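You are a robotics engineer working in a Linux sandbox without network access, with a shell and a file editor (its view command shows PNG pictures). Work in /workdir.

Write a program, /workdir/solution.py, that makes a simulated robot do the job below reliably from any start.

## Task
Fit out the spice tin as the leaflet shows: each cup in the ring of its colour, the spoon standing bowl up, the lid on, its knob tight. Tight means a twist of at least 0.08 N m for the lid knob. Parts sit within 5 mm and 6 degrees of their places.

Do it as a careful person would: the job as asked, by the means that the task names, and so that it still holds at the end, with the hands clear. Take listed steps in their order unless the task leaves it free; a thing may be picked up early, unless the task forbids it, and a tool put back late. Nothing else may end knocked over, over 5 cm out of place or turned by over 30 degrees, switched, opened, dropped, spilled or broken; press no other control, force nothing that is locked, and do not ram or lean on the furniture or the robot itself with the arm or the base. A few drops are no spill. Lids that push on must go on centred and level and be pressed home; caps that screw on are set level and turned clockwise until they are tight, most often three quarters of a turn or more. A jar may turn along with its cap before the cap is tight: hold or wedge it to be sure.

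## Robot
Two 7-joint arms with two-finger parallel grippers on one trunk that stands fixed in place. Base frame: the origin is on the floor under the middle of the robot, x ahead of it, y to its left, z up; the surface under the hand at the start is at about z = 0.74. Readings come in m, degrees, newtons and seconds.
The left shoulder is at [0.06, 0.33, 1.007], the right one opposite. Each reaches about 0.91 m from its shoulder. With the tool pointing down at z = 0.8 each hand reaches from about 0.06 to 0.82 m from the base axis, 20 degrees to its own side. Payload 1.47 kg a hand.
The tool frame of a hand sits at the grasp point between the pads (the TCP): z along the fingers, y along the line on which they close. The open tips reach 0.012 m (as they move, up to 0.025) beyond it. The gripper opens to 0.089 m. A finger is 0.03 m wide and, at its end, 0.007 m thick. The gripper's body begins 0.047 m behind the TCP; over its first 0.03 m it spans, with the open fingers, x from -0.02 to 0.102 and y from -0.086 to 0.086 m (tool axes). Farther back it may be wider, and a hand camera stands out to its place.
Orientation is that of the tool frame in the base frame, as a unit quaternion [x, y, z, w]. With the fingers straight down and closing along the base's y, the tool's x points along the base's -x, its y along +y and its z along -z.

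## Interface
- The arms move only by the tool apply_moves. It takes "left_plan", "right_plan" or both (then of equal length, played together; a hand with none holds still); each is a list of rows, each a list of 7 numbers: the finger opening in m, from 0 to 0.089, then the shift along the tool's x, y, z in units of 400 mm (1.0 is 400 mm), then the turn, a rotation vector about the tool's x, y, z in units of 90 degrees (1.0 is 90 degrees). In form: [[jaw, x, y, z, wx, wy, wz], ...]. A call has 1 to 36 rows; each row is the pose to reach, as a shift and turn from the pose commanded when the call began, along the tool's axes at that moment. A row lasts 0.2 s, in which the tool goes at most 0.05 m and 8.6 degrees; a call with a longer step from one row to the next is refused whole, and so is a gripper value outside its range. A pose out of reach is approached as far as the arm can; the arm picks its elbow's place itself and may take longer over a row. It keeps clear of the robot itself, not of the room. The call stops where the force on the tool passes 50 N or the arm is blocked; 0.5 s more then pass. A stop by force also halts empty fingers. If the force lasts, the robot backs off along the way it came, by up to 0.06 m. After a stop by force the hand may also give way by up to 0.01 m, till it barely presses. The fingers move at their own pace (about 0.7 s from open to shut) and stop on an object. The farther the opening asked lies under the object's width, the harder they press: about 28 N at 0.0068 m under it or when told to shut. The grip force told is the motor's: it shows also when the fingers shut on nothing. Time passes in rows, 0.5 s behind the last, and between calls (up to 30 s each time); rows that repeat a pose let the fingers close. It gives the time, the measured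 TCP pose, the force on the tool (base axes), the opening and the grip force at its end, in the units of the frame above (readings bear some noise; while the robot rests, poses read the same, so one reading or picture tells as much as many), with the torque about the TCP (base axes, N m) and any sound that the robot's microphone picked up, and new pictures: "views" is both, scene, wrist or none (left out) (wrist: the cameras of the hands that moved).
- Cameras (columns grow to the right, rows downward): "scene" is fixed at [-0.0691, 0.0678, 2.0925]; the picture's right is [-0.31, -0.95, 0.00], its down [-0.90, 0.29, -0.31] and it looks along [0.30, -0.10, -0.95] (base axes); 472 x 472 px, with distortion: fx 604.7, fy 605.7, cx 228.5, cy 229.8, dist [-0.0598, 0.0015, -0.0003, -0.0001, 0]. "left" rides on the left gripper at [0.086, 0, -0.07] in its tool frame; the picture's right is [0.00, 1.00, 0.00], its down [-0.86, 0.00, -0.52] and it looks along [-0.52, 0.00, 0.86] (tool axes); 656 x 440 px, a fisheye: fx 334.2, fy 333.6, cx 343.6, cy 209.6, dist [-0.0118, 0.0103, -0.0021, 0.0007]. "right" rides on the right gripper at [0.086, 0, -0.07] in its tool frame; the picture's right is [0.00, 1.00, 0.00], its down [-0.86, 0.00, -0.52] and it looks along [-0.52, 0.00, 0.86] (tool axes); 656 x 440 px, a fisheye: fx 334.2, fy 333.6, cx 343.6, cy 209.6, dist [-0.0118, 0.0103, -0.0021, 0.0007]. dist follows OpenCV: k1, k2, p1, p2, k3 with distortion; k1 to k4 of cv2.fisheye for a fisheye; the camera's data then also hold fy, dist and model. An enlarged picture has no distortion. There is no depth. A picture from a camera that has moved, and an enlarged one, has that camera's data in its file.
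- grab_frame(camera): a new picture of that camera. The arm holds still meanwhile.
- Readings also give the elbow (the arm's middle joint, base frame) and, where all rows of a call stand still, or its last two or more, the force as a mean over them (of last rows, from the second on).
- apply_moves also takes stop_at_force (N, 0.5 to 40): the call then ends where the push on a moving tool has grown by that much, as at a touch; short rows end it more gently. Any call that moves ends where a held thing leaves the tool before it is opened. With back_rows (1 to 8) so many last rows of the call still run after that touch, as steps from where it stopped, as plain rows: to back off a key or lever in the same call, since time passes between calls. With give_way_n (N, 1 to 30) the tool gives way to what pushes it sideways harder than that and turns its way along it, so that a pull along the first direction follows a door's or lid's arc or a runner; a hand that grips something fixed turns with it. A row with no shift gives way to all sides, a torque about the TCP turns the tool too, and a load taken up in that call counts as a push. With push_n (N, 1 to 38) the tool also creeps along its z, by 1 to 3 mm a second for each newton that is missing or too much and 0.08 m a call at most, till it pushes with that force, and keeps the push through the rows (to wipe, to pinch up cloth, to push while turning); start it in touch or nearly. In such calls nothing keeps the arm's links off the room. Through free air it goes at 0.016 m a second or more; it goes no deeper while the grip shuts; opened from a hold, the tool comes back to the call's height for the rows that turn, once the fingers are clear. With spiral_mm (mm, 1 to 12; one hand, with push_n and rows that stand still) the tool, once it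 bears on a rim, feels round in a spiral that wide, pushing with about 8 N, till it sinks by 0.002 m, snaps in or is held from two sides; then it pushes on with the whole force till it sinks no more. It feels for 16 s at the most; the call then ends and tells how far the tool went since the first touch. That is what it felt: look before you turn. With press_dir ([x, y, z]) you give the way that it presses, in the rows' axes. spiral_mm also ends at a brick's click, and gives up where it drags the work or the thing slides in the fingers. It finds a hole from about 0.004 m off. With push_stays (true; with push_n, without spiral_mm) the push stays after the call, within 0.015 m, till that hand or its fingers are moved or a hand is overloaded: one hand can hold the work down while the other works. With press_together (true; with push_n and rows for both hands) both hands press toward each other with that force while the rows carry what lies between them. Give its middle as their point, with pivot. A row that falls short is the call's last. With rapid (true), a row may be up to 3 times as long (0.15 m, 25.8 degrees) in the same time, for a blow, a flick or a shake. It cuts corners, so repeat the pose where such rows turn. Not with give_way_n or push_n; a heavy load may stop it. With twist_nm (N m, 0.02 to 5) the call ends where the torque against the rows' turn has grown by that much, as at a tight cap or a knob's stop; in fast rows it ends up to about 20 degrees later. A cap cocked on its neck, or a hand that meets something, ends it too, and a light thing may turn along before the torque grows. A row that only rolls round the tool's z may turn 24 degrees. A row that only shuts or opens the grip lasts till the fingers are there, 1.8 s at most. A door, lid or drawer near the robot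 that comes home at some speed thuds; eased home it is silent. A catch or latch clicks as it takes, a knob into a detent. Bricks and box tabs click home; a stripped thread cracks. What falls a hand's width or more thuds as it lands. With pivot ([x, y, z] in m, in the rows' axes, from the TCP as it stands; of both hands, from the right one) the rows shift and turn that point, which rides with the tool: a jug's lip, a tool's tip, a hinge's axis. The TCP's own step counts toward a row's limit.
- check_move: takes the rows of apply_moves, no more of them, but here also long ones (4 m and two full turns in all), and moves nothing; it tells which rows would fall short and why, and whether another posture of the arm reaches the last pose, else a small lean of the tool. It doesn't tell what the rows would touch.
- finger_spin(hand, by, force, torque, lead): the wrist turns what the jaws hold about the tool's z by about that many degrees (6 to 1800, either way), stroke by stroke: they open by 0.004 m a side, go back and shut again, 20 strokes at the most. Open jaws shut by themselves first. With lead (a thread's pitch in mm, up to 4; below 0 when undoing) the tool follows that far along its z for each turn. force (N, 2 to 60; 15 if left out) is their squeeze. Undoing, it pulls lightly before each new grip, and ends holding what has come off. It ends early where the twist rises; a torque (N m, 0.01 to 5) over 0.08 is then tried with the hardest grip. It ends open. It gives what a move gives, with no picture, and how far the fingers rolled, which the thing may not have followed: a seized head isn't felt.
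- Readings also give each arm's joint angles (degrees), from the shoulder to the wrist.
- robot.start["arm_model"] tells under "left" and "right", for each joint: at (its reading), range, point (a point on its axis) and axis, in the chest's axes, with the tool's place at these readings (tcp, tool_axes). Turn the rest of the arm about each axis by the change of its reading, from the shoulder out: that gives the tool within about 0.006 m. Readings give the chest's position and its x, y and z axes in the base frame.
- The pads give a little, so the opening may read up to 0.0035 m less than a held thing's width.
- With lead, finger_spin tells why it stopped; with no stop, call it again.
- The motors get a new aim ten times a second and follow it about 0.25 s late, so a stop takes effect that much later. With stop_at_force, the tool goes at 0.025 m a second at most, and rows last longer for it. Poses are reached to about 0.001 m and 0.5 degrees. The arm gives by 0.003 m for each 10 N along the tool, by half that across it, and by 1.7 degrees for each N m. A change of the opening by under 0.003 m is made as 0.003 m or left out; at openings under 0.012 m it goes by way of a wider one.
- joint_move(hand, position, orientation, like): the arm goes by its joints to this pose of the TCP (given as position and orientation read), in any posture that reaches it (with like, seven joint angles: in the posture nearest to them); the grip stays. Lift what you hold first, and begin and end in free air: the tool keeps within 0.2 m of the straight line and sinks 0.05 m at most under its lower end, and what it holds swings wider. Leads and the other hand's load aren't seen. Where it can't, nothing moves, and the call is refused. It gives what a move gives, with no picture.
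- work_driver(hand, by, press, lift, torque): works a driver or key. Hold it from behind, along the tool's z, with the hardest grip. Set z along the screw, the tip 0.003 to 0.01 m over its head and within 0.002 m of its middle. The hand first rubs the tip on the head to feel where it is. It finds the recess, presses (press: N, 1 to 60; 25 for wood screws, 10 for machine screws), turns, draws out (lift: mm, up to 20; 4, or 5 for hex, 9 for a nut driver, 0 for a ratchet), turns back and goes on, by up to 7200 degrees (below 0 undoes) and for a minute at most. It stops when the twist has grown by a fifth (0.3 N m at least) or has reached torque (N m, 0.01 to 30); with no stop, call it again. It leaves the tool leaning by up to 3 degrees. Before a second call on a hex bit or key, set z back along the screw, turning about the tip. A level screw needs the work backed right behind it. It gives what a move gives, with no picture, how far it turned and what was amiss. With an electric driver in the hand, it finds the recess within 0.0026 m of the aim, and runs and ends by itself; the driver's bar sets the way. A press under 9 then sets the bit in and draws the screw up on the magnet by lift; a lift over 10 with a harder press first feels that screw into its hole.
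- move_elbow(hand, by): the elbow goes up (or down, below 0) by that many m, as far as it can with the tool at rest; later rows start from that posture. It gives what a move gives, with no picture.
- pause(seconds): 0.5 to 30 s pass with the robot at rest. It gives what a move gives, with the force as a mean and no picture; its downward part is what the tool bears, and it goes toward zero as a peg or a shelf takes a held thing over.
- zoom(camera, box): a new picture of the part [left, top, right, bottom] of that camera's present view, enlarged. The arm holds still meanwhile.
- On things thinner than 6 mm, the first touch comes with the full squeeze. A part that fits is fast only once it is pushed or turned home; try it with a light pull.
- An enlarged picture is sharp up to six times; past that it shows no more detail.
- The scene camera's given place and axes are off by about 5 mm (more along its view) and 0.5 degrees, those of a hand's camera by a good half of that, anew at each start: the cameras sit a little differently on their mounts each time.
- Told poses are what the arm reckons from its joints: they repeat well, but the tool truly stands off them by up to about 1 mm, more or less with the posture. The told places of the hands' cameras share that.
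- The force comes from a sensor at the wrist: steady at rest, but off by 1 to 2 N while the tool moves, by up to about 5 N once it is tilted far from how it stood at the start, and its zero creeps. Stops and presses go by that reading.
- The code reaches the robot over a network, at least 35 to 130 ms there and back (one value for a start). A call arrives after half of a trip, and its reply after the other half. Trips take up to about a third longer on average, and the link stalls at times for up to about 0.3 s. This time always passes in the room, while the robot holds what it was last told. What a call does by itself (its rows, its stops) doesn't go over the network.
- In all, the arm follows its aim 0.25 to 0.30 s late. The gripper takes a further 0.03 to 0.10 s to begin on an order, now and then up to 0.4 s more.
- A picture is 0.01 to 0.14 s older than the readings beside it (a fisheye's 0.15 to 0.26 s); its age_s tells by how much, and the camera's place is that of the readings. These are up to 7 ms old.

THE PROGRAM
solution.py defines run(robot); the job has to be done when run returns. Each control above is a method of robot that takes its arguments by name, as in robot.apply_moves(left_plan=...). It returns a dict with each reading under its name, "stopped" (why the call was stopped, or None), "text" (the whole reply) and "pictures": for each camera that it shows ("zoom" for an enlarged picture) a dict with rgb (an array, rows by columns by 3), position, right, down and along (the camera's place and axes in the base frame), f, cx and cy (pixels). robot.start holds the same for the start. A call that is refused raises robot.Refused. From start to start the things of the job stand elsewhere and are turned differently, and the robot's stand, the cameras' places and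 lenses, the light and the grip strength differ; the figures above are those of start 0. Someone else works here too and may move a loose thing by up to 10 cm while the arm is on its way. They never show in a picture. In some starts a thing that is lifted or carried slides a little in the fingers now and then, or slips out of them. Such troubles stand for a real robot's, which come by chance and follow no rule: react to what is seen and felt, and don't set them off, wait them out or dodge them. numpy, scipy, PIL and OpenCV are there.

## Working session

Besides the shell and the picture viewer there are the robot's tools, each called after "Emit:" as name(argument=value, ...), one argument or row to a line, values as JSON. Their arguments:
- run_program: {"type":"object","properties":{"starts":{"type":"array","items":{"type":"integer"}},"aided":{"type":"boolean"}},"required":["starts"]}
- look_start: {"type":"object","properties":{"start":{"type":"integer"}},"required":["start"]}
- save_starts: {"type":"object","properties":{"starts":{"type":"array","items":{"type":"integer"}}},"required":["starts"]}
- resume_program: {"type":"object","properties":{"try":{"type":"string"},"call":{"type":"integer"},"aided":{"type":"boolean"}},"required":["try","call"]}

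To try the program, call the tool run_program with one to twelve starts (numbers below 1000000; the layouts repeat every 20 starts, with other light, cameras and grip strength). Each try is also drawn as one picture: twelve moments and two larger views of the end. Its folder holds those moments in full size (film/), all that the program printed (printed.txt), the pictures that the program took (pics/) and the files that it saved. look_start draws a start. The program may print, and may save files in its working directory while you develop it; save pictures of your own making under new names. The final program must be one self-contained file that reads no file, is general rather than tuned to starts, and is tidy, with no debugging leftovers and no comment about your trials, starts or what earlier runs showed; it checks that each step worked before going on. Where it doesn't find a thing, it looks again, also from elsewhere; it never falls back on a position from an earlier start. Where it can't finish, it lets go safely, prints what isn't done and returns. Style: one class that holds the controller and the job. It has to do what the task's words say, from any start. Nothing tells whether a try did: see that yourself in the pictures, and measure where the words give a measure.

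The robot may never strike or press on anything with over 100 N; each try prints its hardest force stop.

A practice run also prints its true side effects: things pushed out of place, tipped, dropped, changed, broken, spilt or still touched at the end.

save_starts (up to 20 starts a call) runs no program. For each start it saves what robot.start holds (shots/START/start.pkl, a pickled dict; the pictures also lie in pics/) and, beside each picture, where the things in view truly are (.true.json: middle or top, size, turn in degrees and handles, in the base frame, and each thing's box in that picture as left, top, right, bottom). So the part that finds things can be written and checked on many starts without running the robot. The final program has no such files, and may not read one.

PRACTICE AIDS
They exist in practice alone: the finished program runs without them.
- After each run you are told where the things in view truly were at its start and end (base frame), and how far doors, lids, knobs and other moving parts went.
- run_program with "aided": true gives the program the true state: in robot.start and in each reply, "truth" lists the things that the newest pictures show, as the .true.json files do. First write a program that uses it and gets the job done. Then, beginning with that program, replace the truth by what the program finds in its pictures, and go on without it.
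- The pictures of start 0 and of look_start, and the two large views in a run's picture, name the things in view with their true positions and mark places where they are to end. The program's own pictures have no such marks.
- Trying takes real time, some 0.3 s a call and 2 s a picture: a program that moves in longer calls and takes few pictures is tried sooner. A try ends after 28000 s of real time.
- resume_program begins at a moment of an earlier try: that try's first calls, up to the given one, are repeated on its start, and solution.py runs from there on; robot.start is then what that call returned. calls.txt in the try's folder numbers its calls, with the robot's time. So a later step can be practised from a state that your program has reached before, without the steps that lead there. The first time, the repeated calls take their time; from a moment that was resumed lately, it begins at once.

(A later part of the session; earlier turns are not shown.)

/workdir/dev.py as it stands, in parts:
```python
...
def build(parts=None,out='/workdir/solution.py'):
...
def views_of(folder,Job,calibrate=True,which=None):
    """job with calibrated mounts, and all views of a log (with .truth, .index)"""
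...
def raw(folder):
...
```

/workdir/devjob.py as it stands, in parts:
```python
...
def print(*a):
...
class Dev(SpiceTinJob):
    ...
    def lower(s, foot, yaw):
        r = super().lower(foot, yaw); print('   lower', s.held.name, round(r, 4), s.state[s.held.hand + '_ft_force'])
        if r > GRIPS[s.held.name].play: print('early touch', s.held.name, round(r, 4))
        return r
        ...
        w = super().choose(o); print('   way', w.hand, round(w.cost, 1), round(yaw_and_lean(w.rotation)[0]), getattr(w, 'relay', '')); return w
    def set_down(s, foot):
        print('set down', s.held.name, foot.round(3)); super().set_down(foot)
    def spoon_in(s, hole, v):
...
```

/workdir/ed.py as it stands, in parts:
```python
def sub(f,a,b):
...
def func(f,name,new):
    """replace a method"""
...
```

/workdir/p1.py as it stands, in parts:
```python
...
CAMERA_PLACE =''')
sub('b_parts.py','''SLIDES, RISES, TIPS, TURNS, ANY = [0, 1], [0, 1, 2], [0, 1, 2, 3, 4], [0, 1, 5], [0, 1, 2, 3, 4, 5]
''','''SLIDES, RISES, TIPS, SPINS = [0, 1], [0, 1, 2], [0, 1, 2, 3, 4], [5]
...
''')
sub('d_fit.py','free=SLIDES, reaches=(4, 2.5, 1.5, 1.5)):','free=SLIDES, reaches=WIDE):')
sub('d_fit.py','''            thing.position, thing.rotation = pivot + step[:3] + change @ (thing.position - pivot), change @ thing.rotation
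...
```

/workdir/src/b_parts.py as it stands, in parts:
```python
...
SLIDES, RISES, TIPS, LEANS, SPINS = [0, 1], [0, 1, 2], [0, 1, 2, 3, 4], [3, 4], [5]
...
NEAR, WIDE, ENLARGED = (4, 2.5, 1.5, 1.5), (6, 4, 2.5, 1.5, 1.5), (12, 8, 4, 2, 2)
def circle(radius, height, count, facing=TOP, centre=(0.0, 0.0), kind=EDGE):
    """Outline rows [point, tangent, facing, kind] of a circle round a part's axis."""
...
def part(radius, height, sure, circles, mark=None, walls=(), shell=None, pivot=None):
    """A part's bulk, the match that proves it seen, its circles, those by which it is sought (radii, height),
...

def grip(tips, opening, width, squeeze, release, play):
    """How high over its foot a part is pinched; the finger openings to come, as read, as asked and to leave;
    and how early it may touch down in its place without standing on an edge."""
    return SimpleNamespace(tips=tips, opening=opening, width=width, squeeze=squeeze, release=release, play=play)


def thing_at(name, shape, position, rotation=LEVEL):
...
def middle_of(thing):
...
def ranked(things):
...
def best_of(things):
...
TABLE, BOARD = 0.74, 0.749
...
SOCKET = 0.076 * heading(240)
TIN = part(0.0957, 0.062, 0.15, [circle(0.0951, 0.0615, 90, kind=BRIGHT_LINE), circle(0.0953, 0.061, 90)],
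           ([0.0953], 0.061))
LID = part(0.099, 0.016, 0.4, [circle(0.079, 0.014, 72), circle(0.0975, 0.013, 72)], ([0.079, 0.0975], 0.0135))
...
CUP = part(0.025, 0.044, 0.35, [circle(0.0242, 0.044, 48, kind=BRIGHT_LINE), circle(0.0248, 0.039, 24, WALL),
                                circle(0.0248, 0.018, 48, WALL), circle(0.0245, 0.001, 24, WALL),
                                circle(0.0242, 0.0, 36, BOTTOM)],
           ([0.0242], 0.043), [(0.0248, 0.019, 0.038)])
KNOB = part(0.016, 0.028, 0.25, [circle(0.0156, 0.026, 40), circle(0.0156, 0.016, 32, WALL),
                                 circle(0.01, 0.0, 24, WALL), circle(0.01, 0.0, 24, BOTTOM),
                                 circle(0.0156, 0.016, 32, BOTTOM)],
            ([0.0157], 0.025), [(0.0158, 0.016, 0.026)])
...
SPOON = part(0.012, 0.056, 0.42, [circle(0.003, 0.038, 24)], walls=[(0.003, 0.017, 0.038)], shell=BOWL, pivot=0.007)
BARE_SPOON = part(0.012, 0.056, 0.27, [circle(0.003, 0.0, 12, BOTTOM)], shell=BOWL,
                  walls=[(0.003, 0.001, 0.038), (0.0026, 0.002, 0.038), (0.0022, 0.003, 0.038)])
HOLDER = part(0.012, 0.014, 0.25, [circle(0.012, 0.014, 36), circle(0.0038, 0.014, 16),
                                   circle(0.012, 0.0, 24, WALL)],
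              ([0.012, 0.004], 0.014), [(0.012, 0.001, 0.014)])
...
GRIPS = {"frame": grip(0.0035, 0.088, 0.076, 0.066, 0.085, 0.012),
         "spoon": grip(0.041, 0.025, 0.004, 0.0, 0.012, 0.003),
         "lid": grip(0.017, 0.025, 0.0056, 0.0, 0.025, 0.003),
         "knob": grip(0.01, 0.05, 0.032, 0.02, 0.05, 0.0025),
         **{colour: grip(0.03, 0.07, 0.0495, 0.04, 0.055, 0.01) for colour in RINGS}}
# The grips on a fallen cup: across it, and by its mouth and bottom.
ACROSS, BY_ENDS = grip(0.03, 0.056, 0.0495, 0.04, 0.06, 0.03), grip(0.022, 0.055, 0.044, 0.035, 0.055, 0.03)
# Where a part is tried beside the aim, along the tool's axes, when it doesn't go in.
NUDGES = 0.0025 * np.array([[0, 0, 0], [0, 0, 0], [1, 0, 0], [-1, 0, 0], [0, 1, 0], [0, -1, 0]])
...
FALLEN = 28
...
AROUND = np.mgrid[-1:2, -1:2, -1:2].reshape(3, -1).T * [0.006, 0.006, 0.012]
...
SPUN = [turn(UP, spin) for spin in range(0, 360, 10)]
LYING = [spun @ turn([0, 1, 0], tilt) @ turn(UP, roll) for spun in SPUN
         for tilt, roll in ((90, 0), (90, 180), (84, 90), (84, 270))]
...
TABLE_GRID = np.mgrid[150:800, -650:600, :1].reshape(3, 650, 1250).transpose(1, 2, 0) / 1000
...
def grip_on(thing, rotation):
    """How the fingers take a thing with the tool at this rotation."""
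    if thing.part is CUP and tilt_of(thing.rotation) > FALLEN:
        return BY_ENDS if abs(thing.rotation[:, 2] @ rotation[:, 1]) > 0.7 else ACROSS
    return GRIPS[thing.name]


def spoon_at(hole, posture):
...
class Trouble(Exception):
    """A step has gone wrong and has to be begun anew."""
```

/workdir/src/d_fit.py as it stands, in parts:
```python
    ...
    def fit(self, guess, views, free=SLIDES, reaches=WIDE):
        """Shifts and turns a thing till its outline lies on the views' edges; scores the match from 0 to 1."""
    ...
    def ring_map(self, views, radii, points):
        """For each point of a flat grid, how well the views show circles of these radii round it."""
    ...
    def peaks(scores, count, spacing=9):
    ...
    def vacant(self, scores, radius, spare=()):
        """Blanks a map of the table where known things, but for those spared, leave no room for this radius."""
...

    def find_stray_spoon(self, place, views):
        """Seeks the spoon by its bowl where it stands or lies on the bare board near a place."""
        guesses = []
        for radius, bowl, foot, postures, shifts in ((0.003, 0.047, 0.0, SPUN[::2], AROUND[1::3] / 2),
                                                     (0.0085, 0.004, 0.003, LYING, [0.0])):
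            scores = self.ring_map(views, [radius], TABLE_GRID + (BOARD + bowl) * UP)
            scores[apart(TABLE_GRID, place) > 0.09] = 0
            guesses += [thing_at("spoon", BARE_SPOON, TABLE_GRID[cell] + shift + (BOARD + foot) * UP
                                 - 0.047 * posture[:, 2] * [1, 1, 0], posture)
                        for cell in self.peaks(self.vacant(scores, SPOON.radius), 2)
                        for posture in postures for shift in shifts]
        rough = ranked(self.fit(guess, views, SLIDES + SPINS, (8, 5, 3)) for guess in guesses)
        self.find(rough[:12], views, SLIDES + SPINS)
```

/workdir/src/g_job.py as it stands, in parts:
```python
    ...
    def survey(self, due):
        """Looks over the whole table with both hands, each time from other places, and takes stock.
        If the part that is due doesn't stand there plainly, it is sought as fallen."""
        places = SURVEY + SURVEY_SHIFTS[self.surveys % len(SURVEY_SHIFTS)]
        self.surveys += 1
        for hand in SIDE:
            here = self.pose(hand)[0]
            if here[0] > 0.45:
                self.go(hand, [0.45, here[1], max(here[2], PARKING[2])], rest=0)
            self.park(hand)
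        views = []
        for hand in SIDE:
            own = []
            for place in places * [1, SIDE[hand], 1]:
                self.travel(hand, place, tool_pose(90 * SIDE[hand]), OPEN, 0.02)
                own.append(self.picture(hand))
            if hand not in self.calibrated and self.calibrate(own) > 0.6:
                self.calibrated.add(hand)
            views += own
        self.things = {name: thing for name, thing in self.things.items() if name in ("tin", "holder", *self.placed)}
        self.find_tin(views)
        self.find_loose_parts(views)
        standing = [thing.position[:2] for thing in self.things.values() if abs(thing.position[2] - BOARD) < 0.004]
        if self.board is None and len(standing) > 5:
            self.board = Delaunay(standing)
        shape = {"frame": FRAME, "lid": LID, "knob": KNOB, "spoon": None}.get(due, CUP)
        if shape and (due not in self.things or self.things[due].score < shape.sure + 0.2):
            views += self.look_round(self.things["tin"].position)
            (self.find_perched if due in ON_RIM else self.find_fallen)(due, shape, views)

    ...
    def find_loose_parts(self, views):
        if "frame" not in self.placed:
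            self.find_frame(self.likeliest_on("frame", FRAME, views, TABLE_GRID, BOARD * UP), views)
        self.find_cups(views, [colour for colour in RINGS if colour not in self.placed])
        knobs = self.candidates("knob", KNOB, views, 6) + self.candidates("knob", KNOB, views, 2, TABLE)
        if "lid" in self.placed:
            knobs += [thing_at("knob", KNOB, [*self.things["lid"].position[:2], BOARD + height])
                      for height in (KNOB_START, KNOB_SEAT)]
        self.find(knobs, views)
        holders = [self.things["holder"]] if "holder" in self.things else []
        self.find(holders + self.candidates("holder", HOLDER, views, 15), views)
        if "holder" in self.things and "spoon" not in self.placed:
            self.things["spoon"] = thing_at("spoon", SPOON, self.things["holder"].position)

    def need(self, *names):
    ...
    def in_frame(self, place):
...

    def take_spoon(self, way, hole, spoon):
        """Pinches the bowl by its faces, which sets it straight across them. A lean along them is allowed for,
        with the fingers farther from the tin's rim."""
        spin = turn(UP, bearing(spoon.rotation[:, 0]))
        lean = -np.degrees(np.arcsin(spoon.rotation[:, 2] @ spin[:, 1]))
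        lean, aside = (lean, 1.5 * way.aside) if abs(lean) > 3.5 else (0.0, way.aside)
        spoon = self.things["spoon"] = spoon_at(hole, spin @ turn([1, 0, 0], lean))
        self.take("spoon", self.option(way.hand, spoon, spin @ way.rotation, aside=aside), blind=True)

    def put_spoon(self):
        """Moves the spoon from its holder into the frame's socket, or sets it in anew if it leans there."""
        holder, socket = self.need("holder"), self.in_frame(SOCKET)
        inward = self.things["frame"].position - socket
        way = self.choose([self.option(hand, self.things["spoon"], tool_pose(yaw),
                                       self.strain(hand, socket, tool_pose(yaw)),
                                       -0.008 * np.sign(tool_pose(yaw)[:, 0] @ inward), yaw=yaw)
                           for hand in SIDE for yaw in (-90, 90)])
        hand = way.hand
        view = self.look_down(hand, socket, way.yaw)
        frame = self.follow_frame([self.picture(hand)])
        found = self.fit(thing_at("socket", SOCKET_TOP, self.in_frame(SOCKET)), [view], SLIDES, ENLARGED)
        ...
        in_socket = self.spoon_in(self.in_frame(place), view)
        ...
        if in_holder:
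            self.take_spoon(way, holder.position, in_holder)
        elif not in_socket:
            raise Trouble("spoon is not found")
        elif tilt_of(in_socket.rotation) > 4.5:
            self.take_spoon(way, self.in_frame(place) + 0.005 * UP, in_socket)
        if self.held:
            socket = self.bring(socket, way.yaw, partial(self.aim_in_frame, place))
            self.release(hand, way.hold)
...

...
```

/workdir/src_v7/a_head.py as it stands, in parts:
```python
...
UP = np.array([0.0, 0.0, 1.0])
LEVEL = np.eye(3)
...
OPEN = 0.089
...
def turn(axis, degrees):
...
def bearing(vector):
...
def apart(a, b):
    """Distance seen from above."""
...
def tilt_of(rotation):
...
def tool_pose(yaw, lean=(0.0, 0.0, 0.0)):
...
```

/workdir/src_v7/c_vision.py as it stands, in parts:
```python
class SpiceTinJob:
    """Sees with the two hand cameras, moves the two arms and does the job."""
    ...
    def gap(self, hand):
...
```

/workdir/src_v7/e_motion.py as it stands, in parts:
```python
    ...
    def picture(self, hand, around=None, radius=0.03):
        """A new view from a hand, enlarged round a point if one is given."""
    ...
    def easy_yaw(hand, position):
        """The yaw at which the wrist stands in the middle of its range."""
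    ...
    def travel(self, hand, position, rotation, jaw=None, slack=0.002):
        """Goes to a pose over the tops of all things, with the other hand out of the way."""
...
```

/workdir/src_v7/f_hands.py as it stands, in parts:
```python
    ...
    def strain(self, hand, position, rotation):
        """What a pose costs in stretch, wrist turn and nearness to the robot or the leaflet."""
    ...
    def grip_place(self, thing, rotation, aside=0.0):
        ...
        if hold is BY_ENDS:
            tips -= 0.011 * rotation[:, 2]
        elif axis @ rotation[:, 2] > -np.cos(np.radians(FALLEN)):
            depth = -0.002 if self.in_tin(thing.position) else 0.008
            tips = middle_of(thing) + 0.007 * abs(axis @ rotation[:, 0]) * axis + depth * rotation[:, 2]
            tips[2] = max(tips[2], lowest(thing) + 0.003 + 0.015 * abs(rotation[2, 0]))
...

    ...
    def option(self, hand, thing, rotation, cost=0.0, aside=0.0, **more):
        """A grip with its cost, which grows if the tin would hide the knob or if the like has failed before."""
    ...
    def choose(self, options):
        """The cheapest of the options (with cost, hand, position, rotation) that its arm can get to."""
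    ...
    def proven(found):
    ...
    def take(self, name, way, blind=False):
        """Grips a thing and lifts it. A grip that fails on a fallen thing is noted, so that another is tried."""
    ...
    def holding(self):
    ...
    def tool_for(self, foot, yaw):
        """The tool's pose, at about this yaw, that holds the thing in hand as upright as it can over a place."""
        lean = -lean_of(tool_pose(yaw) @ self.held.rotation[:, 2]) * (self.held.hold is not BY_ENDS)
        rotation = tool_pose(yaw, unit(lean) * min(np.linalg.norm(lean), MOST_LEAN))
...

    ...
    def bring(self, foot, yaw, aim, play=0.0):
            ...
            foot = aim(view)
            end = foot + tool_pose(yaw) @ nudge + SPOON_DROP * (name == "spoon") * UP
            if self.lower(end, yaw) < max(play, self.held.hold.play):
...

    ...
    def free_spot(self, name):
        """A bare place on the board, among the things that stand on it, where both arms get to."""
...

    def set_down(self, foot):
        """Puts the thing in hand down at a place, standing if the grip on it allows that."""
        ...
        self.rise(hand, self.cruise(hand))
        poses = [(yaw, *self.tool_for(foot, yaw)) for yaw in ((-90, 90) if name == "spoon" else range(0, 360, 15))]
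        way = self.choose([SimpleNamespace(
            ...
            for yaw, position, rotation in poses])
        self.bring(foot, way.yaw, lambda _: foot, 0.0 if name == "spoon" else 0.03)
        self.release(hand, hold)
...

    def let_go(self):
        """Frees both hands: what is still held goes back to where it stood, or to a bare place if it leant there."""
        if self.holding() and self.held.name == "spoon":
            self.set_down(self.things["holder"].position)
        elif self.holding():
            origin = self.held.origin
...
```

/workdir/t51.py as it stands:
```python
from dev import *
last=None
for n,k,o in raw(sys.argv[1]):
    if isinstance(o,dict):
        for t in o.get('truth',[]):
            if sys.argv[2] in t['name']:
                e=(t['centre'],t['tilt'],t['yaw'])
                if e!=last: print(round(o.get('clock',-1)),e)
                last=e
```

View /workdir/v.png

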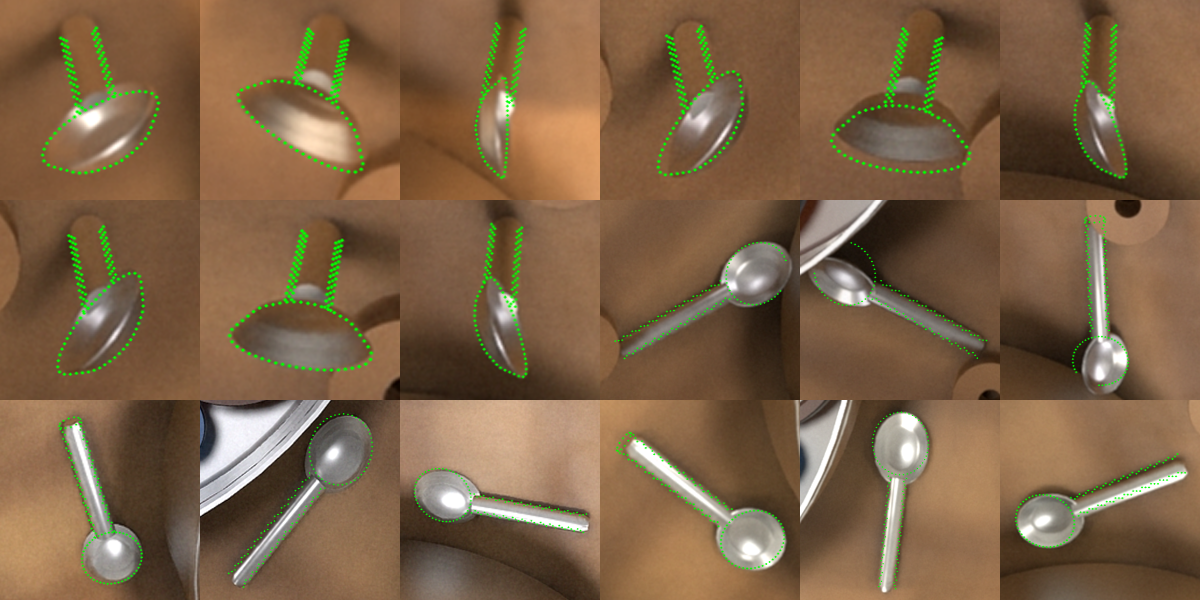

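```bash
cd /workdir && python3 - <<'EOF'
from ed import *
sub('b_parts.py','BARE_SPOON = part(0.012, 0.056, 0.27,','BARE_SPOON = part(0.04, 0.056, 0.3,')
sub('b_parts.py','''def grip(tips, opening, width, squeeze, release, play):
    """How high over its foot a part is pinched; the finger openings to come, as read, as asked and to leave;
    and how early it may touch down in its place without standing on an edge."""
    return SimpleNamespace(tips=tips, opening=opening, width=width, squeeze=squeeze, release=release, play=play)
''','''def grip(tips, opening, width, squeeze, release, play, rights=True):
    """How high over its foot a part is pinched; the finger openings to come, as read, as asked and to leave;
    how early it may touch down in its place without standing on an edge; and whether it is turned upright."""
    return SimpleNamespace(tips=tips, opening=opening, width=width, squeeze=squeeze, release=release, play=play,
                           rights=rights)
''')
sub('b_parts.py','''ACROSS, BY_ENDS = grip(0.03, 0.056, 0.0495, 0.04, 0.06, 0.03), grip(0.022, 0.055, 0.044, 0.035, 0.055, 0.03)
''','''ACROSS = grip(0.03, 0.056, 0.0495, 0.04, 0.06, 0.03)
BY_ENDS = grip(0.022, 0.055, 0.044, 0.035, 0.055, 0.03, rights=False)
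# The grips on the lying spoon: with a pitched hand just under its bowl, flat by its stem, and by its two ends.
BY_NECK = grip(0.018, 0.02, 0.005, 0.0, 0.04, 0.03)
BY_STEM = grip(0.018, 0.02, 0.005, 0.0, 0.02, 0.03, rights=False)
LENGTHWISE = grip(0.028, 0.068, 0.055, 0.046, 0.068, 0.03, rights=False)
''')
sub('b_parts.py','''    if thing.part is CUP and tilt_of(thing.rotation) > FALLEN:
        return BY_ENDS if abs(thing.rotation[:, 2] @ rotation[:, 1]) > 0.7 else ACROSS
''','''    fallen, along = tilt_of(thing.rotation) > FALLEN, abs(thing.rotation[:, 2] @ rotation[:, 1]) > 0.7
    if fallen and thing.part is CUP:
        return BY_ENDS if along else ACROSS
    if fallen and thing.part is BARE_SPOON:
        return LENGTHWISE if along else BY_NECK if tilt_of(-rotation) > 15 else BY_STEM
''')
sub('f_hands.py','''            tips -= 0.011 * rotation[:, 2]
''','''            tips -= 0.011 * rotation[:, 2]
        elif hold in (BY_NECK, BY_STEM, LENGTHWISE):
            tips[2] = BOARD + 0.001 + 0.015 * abs(rotation[2, 0])
''')
sub('f_hands.py','* (self.held.hold is not BY_ENDS)','* self.held.hold.rights')
sub('f_hands.py','SPOON_DROP * (name == "spoon") * UP','SPOON_DROP * (self.held.hold is GRIPS["spoon"]) * UP')
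sub('f_hands.py','def set_down(self, foot):','def set_down(self, foot, yaws=range(0, 360, 15), play=0.03):')
sub('f_hands.py','for yaw in ((-90, 90) if name == "spoon" else range(0, 360, 15))]','for yaw in yaws]')
sub('f_hands.py','lambda _: foot, 0.0 if name == "spoon" else 0.03)','lambda _: foot, play)')
sub('f_hands.py','''        if self.holding() and self.held.name == "spoon":
            self.set_down(self.things["holder"].position)
''','''        if self.holding() and self.held.hold is GRIPS["spoon"]:
            self.set_down(self.things["holder"].position, (-90, 90), 0.0)
''')
func('d_fit.py','find_stray_spoon','''
    def find_stray_spoon(self, place, views):
        """The spoon, sought by its bowl, as it stands or lies on the bare board near a place."""
        guesses = []
        for radius, bowl, foot, postures, shifts in ((0.003, 0.047, 0.0, SPUN[::2], AROUND[1::3] / 2),
                                                     (0.0085, 0.004, 0.003, LYING, [0.0])):
            scores = self.ring_map(views, [radius], TABLE_GRID + (BOARD + bowl) * UP)
            scores[apart(TABLE_GRID, place) > 0.1] = 0
            guesses += [thing_at("spoon", BARE_SPOON, TABLE_GRID[cell] + shift + (BOARD + foot) * UP
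                                 - 0.047 * posture[:, 2] * [1, 1, 0], posture)
                        for cell in self.peaks(self.vacant(scores, SPOON.radius, ["spoon"]), 3)
                        for posture in postures for shift in shifts]
        if not guesses:
            raise Trouble("spoon is not found")
        rough = ranked(self.fit(guess, views, SLIDES + SPINS, (8, 5, 3)) for guess in guesses)
        return self.proven(best_of(self.fit(spoon, views, SLIDES + SPINS, NEAR) for spoon in rough[:12]))
''')
sub('g_job.py','''        self.things = {name: thing for name, thing in self.things.items() if name in ("tin", "holder", *self.placed)}
''','''        self.things = {name: thing for name, thing in self.things.items()
                       if name in ("tin", "holder", "spoon", *self.placed)}
''')
sub('g_job.py','''        if "holder" in self.things and "spoon" not in self.placed:
            self.things["spoon"] = thing_at("spoon", SPOON, self.things["holder"].position)
''','''        if "holder" in self.things:
            self.things.setdefault("spoon", spoon_at(self.things["holder"].position, LEVEL))
''')
func('g_job.py','look_round','''
    def look_round(self, place, enlarged=False):
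        """Three views of a place from three sides."""
        hand, views = "left" if place[1] > 0 else "right", []
        for yaw in self.easy_yaw(hand, place) + SIDE[hand] * np.array([-120, 0, 120]):
            self.travel(hand, place + 0.19 * UP, tool_pose(yaw), OPEN, 0.02)
            views.append(self.picture(hand, place if enlarged else None, 0.11))
        return views
''')
func('g_job.py','take_spoon','''
    def righting_ways(self, spoon):
        """The pitched grips on the lying spoon from which it can be turned upright."""
        rotation = tool_pose(bearing(-spoon.rotation[:, 2])) @ turn([0, 1, 0], -30)
        return [self.option(hand, spoon, rotation) for hand in SIDE]

    def lay_spoon_out(self, spoon):
        """Carries the lying spoon flat to a bare place and lays it so that a pitched hand gets to it."""
        grips = [(0, 0.0), (180, 0.0)] + [(turned, aside) for turned in (90, 270) for aside in (0.0, -0.008, 0.008)]
        way = self.choose(self.option(hand, spoon, tool_pose(bearing(spoon.rotation[:, 2]) + turned),
                                      100 * abs(aside), aside) for hand in SIDE for turned, aside in grips)
        self.take("spoon", way)
        foot = self.free_spot("spoon") + 0.003 * UP

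        def cost(yaw):
            laid = thing_at("spoon", BARE_SPOON, foot, tool_pose(yaw) @ self.held.rotation)
            off_board = self.board.find_simplex((foot + 0.04 * laid.rotation[:, 2])[:2]) < 0
            return (min(other.cost for other in self.righting_ways(laid)) + 5 * off_board
                    + self.strain(way.hand, foot, tool_pose(yaw)))

        self.set_down(foot, sorted(range(0, 360, 15), key=cost)[:2])

    def stray_spoon(self):
        """Finds a dropped spoon near where it was last known and, if it lies, stands it on its foot."""
        for count in range(5):
            place = np.r_[middle_of(self.things["spoon"])[:2], BOARD]
            spoon = self.things["spoon"] = self.find_stray_spoon(place, self.look_round(place, enlarged=True))
            if tilt_of(spoon.rotation) < FALLEN:
                return spoon
            if min(way.cost for way in self.righting_ways(spoon)) > 3 + 4 * count:
                self.lay_spoon_out(spoon)
            else:
                self.take("spoon", self.choose(self.righting_ways(spoon)))
                self.set_down(self.free_spot("spoon"))
        raise Trouble("it doesn't stay standing")

    def ways_to_spoon(self, spoon, hands, aside=0.008):
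        """The grips on the bowl's faces, set aside so that the fingers will clear the tin's rim at the socket."""
        spin = turn(UP, bearing(spoon.rotation[:, 0]))
        return [self.option(hand, spoon, spin @ tool_pose(yaw), self.strain(hand, self.in_frame(SOCKET), tool_pose(yaw)),
                            aside * np.sign(yaw), yaw=yaw) for hand in hands for yaw in (-90, 90)]

    def take_spoon(self, hand, hole, spoon):
        """Pinches the bowl by its faces, which sets it straight across them; a lean along them is allowed for."""
        spin = turn(UP, bearing(spoon.rotation[:, 0]))
        lean = -np.degrees(np.arcsin(spoon.rotation[:, 2] @ spin[:, 1]))
        lean, aside = (lean, 0.012) if abs(lean) > 3.5 else (0.0, 0.008)
        spoon = self.things["spoon"] = spoon_at(hole, spin @ turn([1, 0, 0], lean))
        way = self.choose(self.ways_to_spoon(spoon, [hand], aside))
        self.take("spoon", way, blind=True)
        return way
''')
sub('g_job.py','''        inward = self.things["frame"].position - socket
        way = self.choose([self.option(hand, self.things["spoon"], tool_pose(yaw),
                                       self.strain(hand, socket, tool_pose(yaw)),
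                                       -0.008 * np.sign(tool_pose(yaw)[:, 0] @ inward), yaw=yaw)
                           for hand in SIDE for yaw in (-90, 90)])
''','''        way = self.choose(self.ways_to_spoon(spoon_at(holder.position, LEVEL), SIDE))
''')
sub('g_job.py','''            self.take_spoon(way, holder.position, in_holder)
        elif not in_socket:
            raise Trouble("spoon is not found")
        elif tilt_of(in_socket.rotation) > 4.5:
            self.take_spoon(way, self.in_frame(place) + 0.005 * UP, in_socket)
''','''            way = self.take_spoon(hand, holder.position, in_holder)
        elif not in_socket:
            spoon = self.stray_spoon()
            way = self.take_spoon(hand, spoon.position, spoon)
        elif tilt_of(in_socket.rotation) > 4.5:
            way = self.take_spoon(hand, self.in_frame(place) + 0.005 * UP, in_socket)
''')
EOF
sed -i 's/def set_down(s, foot):/def set_down(s, foot, *a):/; s/super().set_down(foot)/super().set_down(foot, *a)/; s/r > GRIPS\[s.held.name\].play/r > s.held.hold.play/' devjob.py
cat >> devjob.py <<'EOF'
    def stray_spoon(s):
        print('stray spoon sought'); return super().stray_spoon()
    def pinch(s, hand, hold):
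        try: super().pinch(hand, hold)
        finally: print('   pinch', hold.width, s.gap(hand))
EOF
HOOK=hook_spoon.py python3 mk.py; awk 'length>120' src/*.py
```

```text
        return [self.option(hand, spoon, spin @ tool_pose(yaw), self.strain(hand, self.in_frame(SOCKET), tool_pose(yaw)),
```

Emit:
run_program(
  starts=[440,443,444,445],
  aided=true,
)

```text
start 440: the program ran to its end; ended at 230 s after 117 calls; force stops 0; side effects: none; picture: runs/052_start440/film.png
truly, at the start (base frame, m): cup frame middle [0.456, 0.18, 0.757], turned -90.0 degrees; turmeric cup middle [0.253, -0.25, 0.771], turned 149.0 degrees; chilli cup middle [0.301, 0.078, 0.771], turned -93.0 degrees; cardamom cup middle [0.285, -0.39, 0.771], turned 126.0 degrees; salt cup middle [0.261, 0.246, 0.771], turned 64.0 degrees; peppercorn cup middle [0.277, -0.045, 0.771], turned -178.0 degrees; masala cup middle [0.282, 0.16, 0.771], turned 97.0 degrees; clove cup middle [0.276, -0.154, 0.771], turned 74.0 degrees; spice spoon middle [0.361, -0.185, 0.777], turned -90.0 degrees; spice tin lid middle [0.449, -0.317, 0.763], turned -176.0 degrees; lid knob middle [0.361, 0.068, 0.763], turned -90.0 degrees; spice tin middle [0.456, -0.06, 0.78], turned -90.0 degrees; spice board middle [0.406, -0.06, 0.751], turned -90.0 degrees; yellow napkin middle [0.576, 0.465, 0.756], its own corners [[0.617, 0.5, 0.741], [0.66, 0.397, 0.75], [0.583, 0.336, 0.741], [0.444, 0.572, 0.741]], 34% lying open; spice tin leaflet middle [0.73, -0.104, 0.873], turned -99.0 degrees
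truly, at the end (base frame, m): cup frame middle [0.455, -0.06, 0.76], turned -90.0 degrees; turmeric cup middle [0.253, -0.25, 0.771], turned 149.0 degrees; chilli cup middle [0.301, 0.078, 0.771], turned -93.0 degrees; cardamom cup middle [0.285, -0.39, 0.771], turned 125.0 degrees; salt cup middle [0.261, 0.246, 0.771], turned 64.0 degrees; peppercorn cup middle [0.277, -0.045, 0.771], turned -178.0 degrees; masala cup middle [0.282, 0.16, 0.771], turned 97.0 degrees; clove cup middle [0.276, -0.154, 0.771], turned 74.0 degrees; spice spoon middle [0.417, -0.125, 0.78], turned -90.0 degrees; spice tin lid middle [0.449, -0.317, 0.763], turned -176.0 degrees; lid knob middle [0.361, 0.068, 0.763], turned -90.0 degrees; yellow napkin middle [0.576, 0.465, 0.756], its own corners [[0.617, 0.5, 0.741], [0.66, 0.397, 0.75], [0.583, 0.336, 0.741], [0.444, 0.572, 0.741]], 34% lying open
104 DROP spoon 2 0.35 ([0.379, -0.164, 0.777], 0, -91.0, array([0.018, 0.021, 0.028]))
104 Step 'spoon': test drop.
156 stray spoon sought
230 Not done: yellow, orange, white, red, brown, black, green, lid, knob

start 443: the program ran to its end; ended at 635 s after 259 calls; force stops 0; side effects: none; picture: runs/052_start443/film.png
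truly, at the start (base frame, m): cup frame middle [0.465, 0.164, 0.757], turned -112.0 degrees; turmeric cup middle [0.276, -0.286, 0.771], turned 1.0 degrees; chilli cup middle [0.259, -0.02, 0.771], turned 36.0 degrees; cardamom cup middle [0.294, -0.374, 0.771], turned -90.0 degrees; salt cup middle [0.253, 0.176, 0.771], turned -59.0 degrees; peppercorn cup middle [0.253, -0.108, 0.771], turned 89.0 degrees; masala cup middle [0.242, 0.084, 0.769], turned 73.0 degrees; clove cup middle [0.294, -0.198, 0.771], turned -90.0 degrees; spice spoon middle [0.361, -0.235, 0.777], turned -90.0 degrees; spice tin lid middle [0.456, -0.355, 0.763], turned -90.0 degrees; lid knob middle [0.361, 0.018, 0.763], turned -90.0 degrees; spice tin middle [0.456, -0.11, 0.78], turned -90.0 degrees; spice board middle [0.406, -0.11, 0.751], turned -90.0 degrees; spice tin leaflet middle [0.754, -0.146, 0.873], turned -70.0 degrees; yellow napkin middle [0.576, 0.415, 0.756], its own corners [[0.616, 0.45, 0.741], [0.66, 0.347, 0.75], [0.582, 0.286, 0.741], [0.443, 0.523, 0.741]], 34% lying open
truly, at the end (base frame, m): cup frame middle [0.455, -0.11, 0.76], turned -90.0 degrees; turmeric cup middle [0.276, -0.286, 0.771], turned 1.0 degrees; chilli cup middle [0.259, -0.02, 0.771], turned 36.0 degrees; cardamom cup middle [0.294, -0.374, 0.771], turned -90.0 degrees; salt cup middle [0.253, 0.176, 0.771], turned -59.0 degrees; peppercorn cup middle [0.253, -0.108, 0.771], turned 89.0 degrees; masala cup middle [0.242, 0.084, 0.769], turned 73.0 degrees; clove cup middle [0.294, -0.198, 0.771], turned -90.0 degrees; spice spoon middle [0.417, -0.176, 0.78], turned -90.0 degrees; spice tin lid middle [0.456, -0.355, 0.763], turned -90.0 degrees; lid knob middle [0.361, 0.018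, 0.763], turned -90.0 degrees; yellow napkin middle [0.576, 0.415, 0.756], its own corners [[0.616, 0.45, 0.741], [0.66, 0.347, 0.75], [0.582, 0.286, 0.741], [0.443, 0.523, 0.741]], 34% lying open
106 DROP spoon 2 0.14 ([0.371, -0.196, 0.752], 90, 168.0, array([0.01 , 0.039, 0.003]))
106 Step 'spoon': test drop.
161 stray spoon sought
211 Step 'spoon': the fingers met something.
260 stray spoon sought
317 set down spoon [0.445 0.075 0.752]
402 Step 'spoon': it has slipped out of the fingers.
460 stray spoon sought
525 set down spoon [0.445 0.075 0.749]
635 Not done: yellow, orange, white, red, brown, black, green, lid, knob

start 444: the program ran to its end; ended at 390 s after 164 calls; force stops 0; side effects: none; picture: runs/052_start444/film.png
truly, at the start (base frame, m): cup frame middle [0.456, 0.23, 0.757], turned -90.0 degrees; turmeric cup middle [0.257, -0.191, 0.771], turned -124.0 degrees; chilli cup middle [0.294, 0.078, 0.771], turned -90.0 degrees; cardamom cup middle [0.256, -0.293, 0.771], turned -146.0 degrees; salt cup middle [0.242, 0.327, 0.769], turned -56.0 degrees; peppercorn cup middle [0.294, -0.01, 0.771], turned -90.0 degrees; masala cup middle [0.273, 0.163, 0.771], turned 57.0 degrees; clove cup middle [0.294, -0.098, 0.771], turned -90.0 degrees; spice spoon middle [0.361, -0.135, 0.777], turned -90.0 degrees; spice tin lid middle [0.456, -0.255, 0.763], turned -90.0 degrees; lid knob middle [0.361, 0.118, 0.763], turned -90.0 degrees; spice tin middle [0.456, -0.01, 0.78], turned -90.0 degrees; spice board middle [0.406, -0.01, 0.751], turned -90.0 degrees; spice tin leaflet middle [0.755, -0.03, 0.873], turned -87.0 degrees
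truly, at the end (base frame, m): cup frame middle [0.455, -0.011, 0.76], turned -90.0 degrees; turmeric cup middle [0.257, -0.191, 0.771], turned -124.0 degrees; chilli cup middle [0.294, 0.078, 0.771], turned -90.0 degrees; cardamom cup middle [0.256, -0.293, 0.771], turned -146.0 degrees; salt cup middle [0.242, 0.327, 0.769], turned -56.0 degrees; peppercorn cup middle [0.294, -0.01, 0.771], turned -90.0 degrees; masala cup middle [0.273, 0.163, 0.771], turned 57.0 degrees; clove cup middle [0.294, -0.098, 0.771], turned -90.0 degrees; spice spoon middle [0.417, -0.076, 0.78], turned -90.0 degrees; spice tin lid middle [0.456, -0.255, 0.763], turned -90.0 degrees; lid knob middle [0.361, 0.118, 0.763], turned -90.0 degrees; yellow napkin middle [0.576, 0.515, 0.756], its own corners [[0.617, 0.55, 0.741], [0.66, 0.447, 0.75], [0.583, 0.386, 0.741], [0.444, 0.622, 0.741]], 34% lying open
101 DROP spoon 0 0.39 ([0.413, -0.126, 0.752], 90, 76.0, array([0.052, 0.008, 0.003]))
101 Step 'spoon': test drop.
160 stray spoon sought
224 set down spoon [0.37  0.22  0.752]
298 set down spoon [0.37  0.22  0.749]
390 Not done: yellow, orange, white, red, brown, black, green, lid, knob

start 445: the program ran to its end; ended at 820 s after 361 calls; force stops 2, the hardest at 50 N; side effects: none; picture: runs/052_start445/film.png
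truly, at the start (base frame, m): cup frame middle [0.456, 0.08, 0.757], turned -90.0 degrees; turmeric cup middle [0.277, -0.41, 0.771], turned 151.0 degrees; chilli cup middle [0.241, -0.042, 0.769], turned 22.0 degrees; cardamom cup middle [0.313, -0.508, 0.771], turned -103.0 degrees; salt cup middle [0.303, 0.189, 0.771], turned -28.0 degrees; peppercorn cup middle [0.294, -0.16, 0.771], turned -90.0 degrees; masala cup middle [0.292, 0.072, 0.771], turned 71.0 degrees; clove cup middle [0.272, -0.321, 0.771], turned -63.0 degrees; spice spoon middle [0.361, -0.285, 0.777], turned -90.0 degrees; spice tin lid middle [0.456, -0.405, 0.763], turned -90.0 degrees; lid knob middle [0.317, -0.021, 0.763], turned 0.0 degrees; spice tin middle [0.456, -0.16, 0.78], turned -90.0 degrees; spice board middle [0.406, -0.16, 0.751], turned -90.0 degrees; spice tin leaflet middle [0.693, -0.181, 0.873], turned -85.0 degrees; yellow napkin middle [0.576, 0.365, 0.756], its own corners [[0.616, 0.4, 0.741], [0.66, 0.297, 0.75], [0.582, 0.236, 0.741], [0.443, 0.473, 0.741]], 34% lying open
truly, at the end (base frame, m): cup frame middle [0.458, -0.16, 0.76], turned -89.0 degrees; turmeric cup middle [0.277, -0.41, 0.771], turned 151.0 degrees; chilli cup middle [0.241, -0.042, 0.769], turned 22.0 degrees; cardamom cup middle [0.313, -0.508, 0.771], turned -103.0 degrees; salt cup middle [0.303, 0.189, 0.771], turned -28.0 degrees; peppercorn cup middle [0.294, -0.16, 0.771], turned -90.0 degrees; masala cup middle [0.292, 0.072, 0.771], turned 71.0 degrees; clove cup middle [0.272, -0.321, 0.771], turned -63.0 degrees; spice spoon middle [0.385, -0.26, 0.752], turned -8.0 degrees; spice tin lid middle [0.456, -0.405, 0.763], turned -90.0 degrees; yellow napkin middle [0.576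, 0.365, 0.756], its own corners [[0.616, 0.4, 0.741], [0.66, 0.297, 0.75], [0.582, 0.236, 0.741], [0.443, 0.473, 0.741]], 34% lying open
95 DROP spoon 0 0.29 ([0.385, -0.26, 0.752], 90, -8.0, array([0.024, 0.025, 0.003]))
95 Step 'spoon': test drop.
145 stray spoon sought
195 Step 'spoon': the fingers didn't shut on it.
249 stray spoon sought
301 Step 'spoon': the fingers didn't shut on it.
352 stray spoon sought
404 Step 'spoon': the fingers didn't shut on it.
454 stray spoon sought
500 Step 'spoon': the fingers didn't shut on it.
552 stray spoon sought
610 Step 'spoon': the fingers met something.
661 stray spoon sought
712 Step 'spoon': the fingers didn't shut on it.
762 stray spoon sought
814 Step 'spoon': the fingers didn't shut on it.
820 Not done: yellow, orange, white, red, brown, black, green, spoon, lid, knob
```

```bash
cd /workdir && for s in 445 443; do awk '$1>140' runs/052_start$s/dbg.txt | grep -v "survey\|spoon_in\|fit frame" | cut -c1-150 | head -42; echo; done; python3 t35.py runs/052_start445 175 196 | cut -c1-230; python3 t51.py runs/052_start445 spoon | tail -12; python3 - <<'EOF'
from dev import *
for n,k,o in raw('runs/052_start445'):
    if isinstance(o,dict) and o.get('stopped'): print(o['clock'],np.array(o['right_position']),o['right_ft_force'],o['stopped'][:90], {a:b for a,b in k.items() if 'plan' not in a})
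EOF
```

```text
145 stray spoon sought
160    fit spoon [ 0.3822 -0.2881  0.752 ] tilt 90.0 s 0.41/31.08
160    way right 22.0 83 
195    pinch 0.005 0.0
195 Step 'spoon': the fingers didn't shut on it.
234    way right 0.0 -90 
249 stray spoon sought
262    fit spoon [ 0.3807 -0.2873  0.752 ] tilt 90.0 s 0.45/29.17
262    way right 22.7 -98 
301    pinch 0.005 0.0
301 Step 'spoon': the fingers didn't shut on it.
338    way right 0.0 -90 
352 stray spoon sought
366    fit spoon [ 0.3618 -0.2019  0.752 ] tilt 90.0 s 0.41/22.08
366    way right 3.0 -147 
404    pinch 0.055 0.0503
404 Step 'spoon': the fingers didn't shut on it.
439    way right 0.0 -90 
454 stray spoon sought
467    fit spoon [ 0.3834 -0.288   0.752 ] tilt 90.0 s 0.45/25.92
467    way right 30.1 85 
500    pinch 0.005 0.0
500 Step 'spoon': the fingers didn't shut on it.
539    way right 0.0 -90 
552 stray spoon sought
565    fit spoon [ 0.3679 -0.1984  0.752 ] tilt 90.0 s 0.42/18.00
601    way left 17.6 25 
610 Step 'spoon': the fingers met something.
646    way right 0.0 -90 
661 stray spoon sought
674    fit spoon [ 0.3814 -0.2877  0.752 ] tilt 90.0 s 0.48/25.92
674    way right 32.9 -97 
712    pinch 0.005 0.0
712 Step 'spoon': the fingers didn't shut on it.
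748    way right 0.0 -90 
762 stray spoon sought
775    fit spoon [ 0.3818 -0.2879  0.752 ] tilt 90.0 s 0.46/29.25
775    way right 42.4 -97 
814    pinch 0.005 0.0
814 Step 'spoon': the fingers didn't shut on it.
820 Not done: yellow, orange, white, red, brown, black, green, spoon, lid, knob

141    way right 0.0 -90 
161 stray spoon sought
177    fit spoon [ 0.3649 -0.133   0.752 ] tilt 90.0 s 0.44/19.67
177    way right 26.2 -168 
211 Step 'spoon': the fingers met something.
246    way right 0.0 -90 
260 stray spoon sought
274    fit spoon [ 0.3654 -0.2235  0.752 ] tilt 90.0 s 0.48/24.33
274    way right 9.6 -102 
314    pinch 0.005 0.006
317 set down spoon [0.445 0.075 0.752]
317    way right 0.3 -45 
328    lower spoon 0.0002 [0.0, 0.1, 0.7]
352    fit spoon [0.4458 0.0749 0.752 ] tilt 90.0 s 0.36/31.50
387    way right 0.1 -43 
399    pinch 0.005 0.006
402 Step 'spoon': it has slipped out of the fingers.
440    way right 0.0 -90 
460 stray spoon sought
478    fit spoon [0.4448 0.064  0.752 ] tilt 90.0 s 0.43/30.50
509    way right 0.1 -55 
522    pinch 0.005 0.006
525 set down spoon [0.445 0.075 0.749]
525    way right 0.2 -210 
539    lower spoon -0.0023 [3.3, 0.6, -3.9]
564    fit spoon [0.4453 0.0737 0.749 ] tilt 0.0 s 0.37/28.58
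597    way right 0.2 -123 
608    pinch 0.004 0.004
622    lower spoon -0.004 [-0.2, 0.1, -0.4]
635 Not done: yellow, orange, white, red, brown, black, green, lid, knob

189.3 apply_moves right [ 0.38 -0.27  0.86] 83 [0. 0.] [7.8, -17.4, 2.6, 154.1, 1.3, 43.4, 106.4] None 0.0197
190.4 apply_moves right [ 0.38 -0.27  0.85] 83 [0. 0.] [7.9, -16.3, 2.7, 154.4, 1.3, 42.1, 106.1] None 0.0197
194.0 apply_moves right [ 0.38 -0.27  0.79] 83 [-0. -0.] [7.2, -4.9, 3.4, 157.5, 0.2, 27.4, 106.9] stopped in row 15 (right hand): the force on the tool changed by as much as was asked; the commanded pose now lies on the row's lin
195.4 apply_moves right [ 0.38 -0.27  0.79] 83 [-0. -0.] [7.2, -4.9, 3.3, 157.5, 0.2, 27.4, 106.9] None 0.0
0 ([0.361, -0.285, 0.777], 0, -90.0)
90 ([0.361, -0.285, 0.802], 0, -90.0)
91 ([0.361, -0.284, 0.858], 0, -90.0)
92 ([0.385, -0.26, 0.752], 90, -8.0)
72.2 [ 0.46 -0.16  0.77] [-0.3, 0.2, 0.2] stopped in row 18 (right hand): the force on the tool changed by as much as was asked; the {'stop_at_force': 3}
194.0 [ 0.38 -0.27  0.79] [-0.3, 0.2, 1.5] stopped in row 15 (right hand): the force on the tool changed by as much as was asked; the {'stop_at_force': 4}
299.4 [ 0.38 -0.27  0.79] [0.2, 0.9, 1.5] stopped in row 15 (right hand): the force on the tool changed by as much as was asked; the {'stop_at_force': 4}
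403.0 [ 0.37 -0.23  0.77] [-0.5, 0.5, 2.9] stopped in row 15 (right hand): the force on the tool changed by as much as was asked; the {'stop_at_force': 4}
403.9 [ 0.37 -0.23  0.78] [-1.2, 0.5, 4.3] stopped in row 1 (right hand): the force on the tool passed its limit at 50 N (the reading {}
498.9 [ 0.38 -0.27  0.79] [0.2, 0.3, 2.2] stopped in row 15 (right hand): the force on the tool changed by as much as was asked; the {'stop_at_force': 4}
610.4 [ 0.3  -0.52  1.04] [0.7, 0.3, 0.6] stopped in row 4 (left hand): the force on the tool changed by as much as was asked; the c {'stop_at_force': 4}
710.5 [ 0.38 -0.27  0.79] [1.1, 0.4, 0.8] stopped in row 15 (right hand): the force on the tool passed its limit at 50 N (the readin {'stop_at_force': 4}
812.8 [ 0.38 -0.27  0.79] [0.6, 1.1, 1.9] stopped in row 15 (right hand): the force on the tool changed by as much as was asked; the {'stop_at_force': 4}
```

```bash
cd /workdir && python3 - <<'EOF'
from ed import *
func('d_fit.py','find_stray_spoon','''
    def find_stray_spoon(self, place, views):
        """The spoon as it stands or lies on the bare board near a place, sought by its bowl: a lying one's is grey."""
        def bowls(radius, height):
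            points = TABLE_GRID + (BOARD + height) * UP
            scores = self.ring_map(views, [radius], points) * (apart(points, place) < 0.1)
            return [points[cell] for cell in self.peaks(self.vacant(scores, SPOON.radius, ["spoon"]), 3)]

        guesses = [thing_at("spoon", BARE_SPOON, bowl + shift - 0.047 * UP, posture)
                   for bowl in bowls(0.003, 0.047) for posture in SPUN[::2] for shift in AROUND[1::3] / 2]
        guesses += [thing_at("spoon", BARE_SPOON, [*(bowl - 0.047 * posture[:, 2])[:2], BOARD + 0.003], posture)
                    for bowl in bowls(0.0085, 0.004)
                    if self.hue(thing_at("spoon", SPOON, bowl), circle(0.004, 0.0, 12), views)[0] < 0.2
                    for posture in LYING]
        if not guesses:
            raise Trouble("spoon is not found")
        rough = ranked(self.fit(guess, views, SLIDES + SPINS, (8, 5, 3)) for guess in guesses)
        return self.proven(best_of(self.fit(spoon, views, SLIDES + SPINS, NEAR) for spoon in rough[:12]))
''')
sub('f_hands.py','BOARD + 0.001 + 0.015 * abs(rotation[2, 0])','BOARD + 0.015 * abs(rotation[2, 0])')
sub('b_parts.py','BY_STEM = grip(0.018, 0.02, 0.005, 0.0, 0.02,','BY_STEM = grip(0.018, 0.013, 0.005, 0.0, 0.02,')
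sub('g_job.py','''        grips = [(0, 0.0), (180, 0.0)] + [(turned, aside) for turned in (90, 270) for aside in (0.0, -0.008, 0.008)]
        way = self.choose(self.option(hand, spoon, tool_pose(bearing(spoon.rotation[:, 2]) + turned),
                                      100 * abs(aside), aside) for hand in SIDE for turned, aside in grips)
''','''        way = self.choose(self.option(hand, spoon, tool_pose(bearing(spoon.rotation[:, 2]) + turned), 100 * abs(aside),
                                      aside)
                          for hand in SIDE for turned in range(0, 360, 90) for aside in (0.0, -0.007, 0.007))
''')
sub('g_job.py','''        spin = turn(UP, bearing(spoon.rotation[:, 0]))
        return [self.option(hand, spoon, spin @ tool_pose(yaw), self.strain(hand, self.in_frame(SOCKET), tool_pose(yaw)),
''','''        spin, socket = turn(UP, bearing(spoon.rotation[:, 0])), self.in_frame(SOCKET)
        return [self.option(hand, spoon, spin @ tool_pose(yaw), self.strain(hand, socket, tool_pose(yaw)),
''')
EOF
cat > t57.py <<'EOF'
"""replays every stray search of the runs"""
from dev import *
exec(build(out=None))
for run in sorted(sum([glob.glob(f'runs/{r}*') for r in sys.argv[1:]],[])):
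    L=raw(run); first=[i for i,(n,k,o) in enumerate(L) if n=='grab_frame'][:10]
    z=[i for i,(n,k,o) in enumerate(L) if n=='zoom' and k['box'][2]-k['box'][0]>220]
    j,views=views_of(run,SpiceTinJob,which=lambda i:i in z or i in first); V=[v for v in views if v.index in z]
    for g in range(0,len(V)-2,3):
        T={}
        for n,k,o in L[:V[g+2].index+1]:
            if isinstance(o,dict): T.update({t['name']:t for t in o.get('truth',[])})
        j.things={'tin':thing_at('tin',TIN,[*T['spice tin']['centre'][:2],BOARD]),'lid':thing_at('lid',LID,[*T['spice tin lid']['centre'][:2],BOARD]),'knob':thing_at('knob',KNOB,[*T['lid knob']['centre'][:2],BOARD])}
        j.things['holder']=thing_at('holder',HOLDER,j.things['tin'].position+[-.095,-.125,0])
        for n,t in T.items():
            if n.endswith(' cup'): j.things[n]=thing_at(n,CUP,[*t['centre'][:2],t['centre'][2]-.022])
        c=np.array(T['spice spoon']['centre']); place=np.r_[V[g].tool[0][:2],BOARD]; hues=[]
        def hue(*a): h=SpiceTinJob.hue(j,*a); hues.append((round(float(h[0]),2),round(float(apart(a[0].position,c))*1000))); return h
        j.hue=hue; j.proven=lambda f:f
        s=j.find_stray_spoon(place,V[g:g+3])
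        print(run[5:],T['spice spoon']['tilt'],'found',round(s.score,2),round(tilt_of(s.rotation)),(middle_of(s)-c)*1e3,hues,flush=True)
EOF
python3 t57.py 052
```

```text
052_start440 0 found 0.41 0 [ 0.53 -0.1   0.  ] [(0.33, 121), (0.34, 30), (0.36, 61)]
052_start443 90 found 0.44 90 [-0.19 35.63  0.  ] [(0.03, 18), (0.28, 10), (0.3, 76)]
052_start443 90 found 0.48 90 [ 0.13 -0.05  0.  ] [(0.03, 19), (0.3, 21), (0.3, 11)]
052_start443 90 found 0.36 90 [ 1.4  -0.89  0.  ] [(0.07, 19), (0.3, 11), (0.3, 12)]
052_start443 90 found 0.43 90 [ 0.83 -1.96  0.  ] [(0.05, 19), (0.33, 11), (0.31, 12)]
052_start443 0 found 0.37 0 [ 0.31 -1.3   0.  ] [(0.3, 92), (0.32, 2), (0.32, 19)]
052_start444 90 found 0.48 90 [-0.7  -0.52  0.  ] [(0.02, 18), (0.25, 7), (0.27, 23)]
052_start444 90 found 0.52 90 [-0.75  0.38  0.  ] [(0.04, 17), (0.32, 12), (0.29, 18)]
052_start444 0 found 0.38 0 [-0.65 -0.58  0.  ] [(0.29, 6), (0.31, 18), (0.31, 86)]
052_start445 90 found 0.41 90 [-8.53 34.04  0.  ] [(0.02, 18), (0.29, 22), (0.28, 11)]
052_start445 90 found 0.44 90 [-0.34  0.43  0.  ] [(0.03, 19), (0.25, 10), (0.24, 14)]
052_start445 90 found 0.42 90 [-7.93 34.61  0.  ] [(0.03, 19), (0.27, 10), (0.24, 14)]
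052_start445 90 found 0.43 90 [-5.4  36.27  0.  ] [(0.03, 19), (0.3, 13), (0.29, 14)]
052_start445 90 found 0.42 90 [-5.38 36.26  0.  ] [(0.03, 19), (0.27, 11), (0.28, 14)]
052_start445 90 found 0.48 90 [-0.01  0.06  0.  ] [(0.03, 19), (0.28, 21), (0.29, 13)]
052_start445 90 found 0.46 90 [ 0.41 -0.17  0.  ] [(0.02, 19), (0.28, 11), (0.24, 14)]
```

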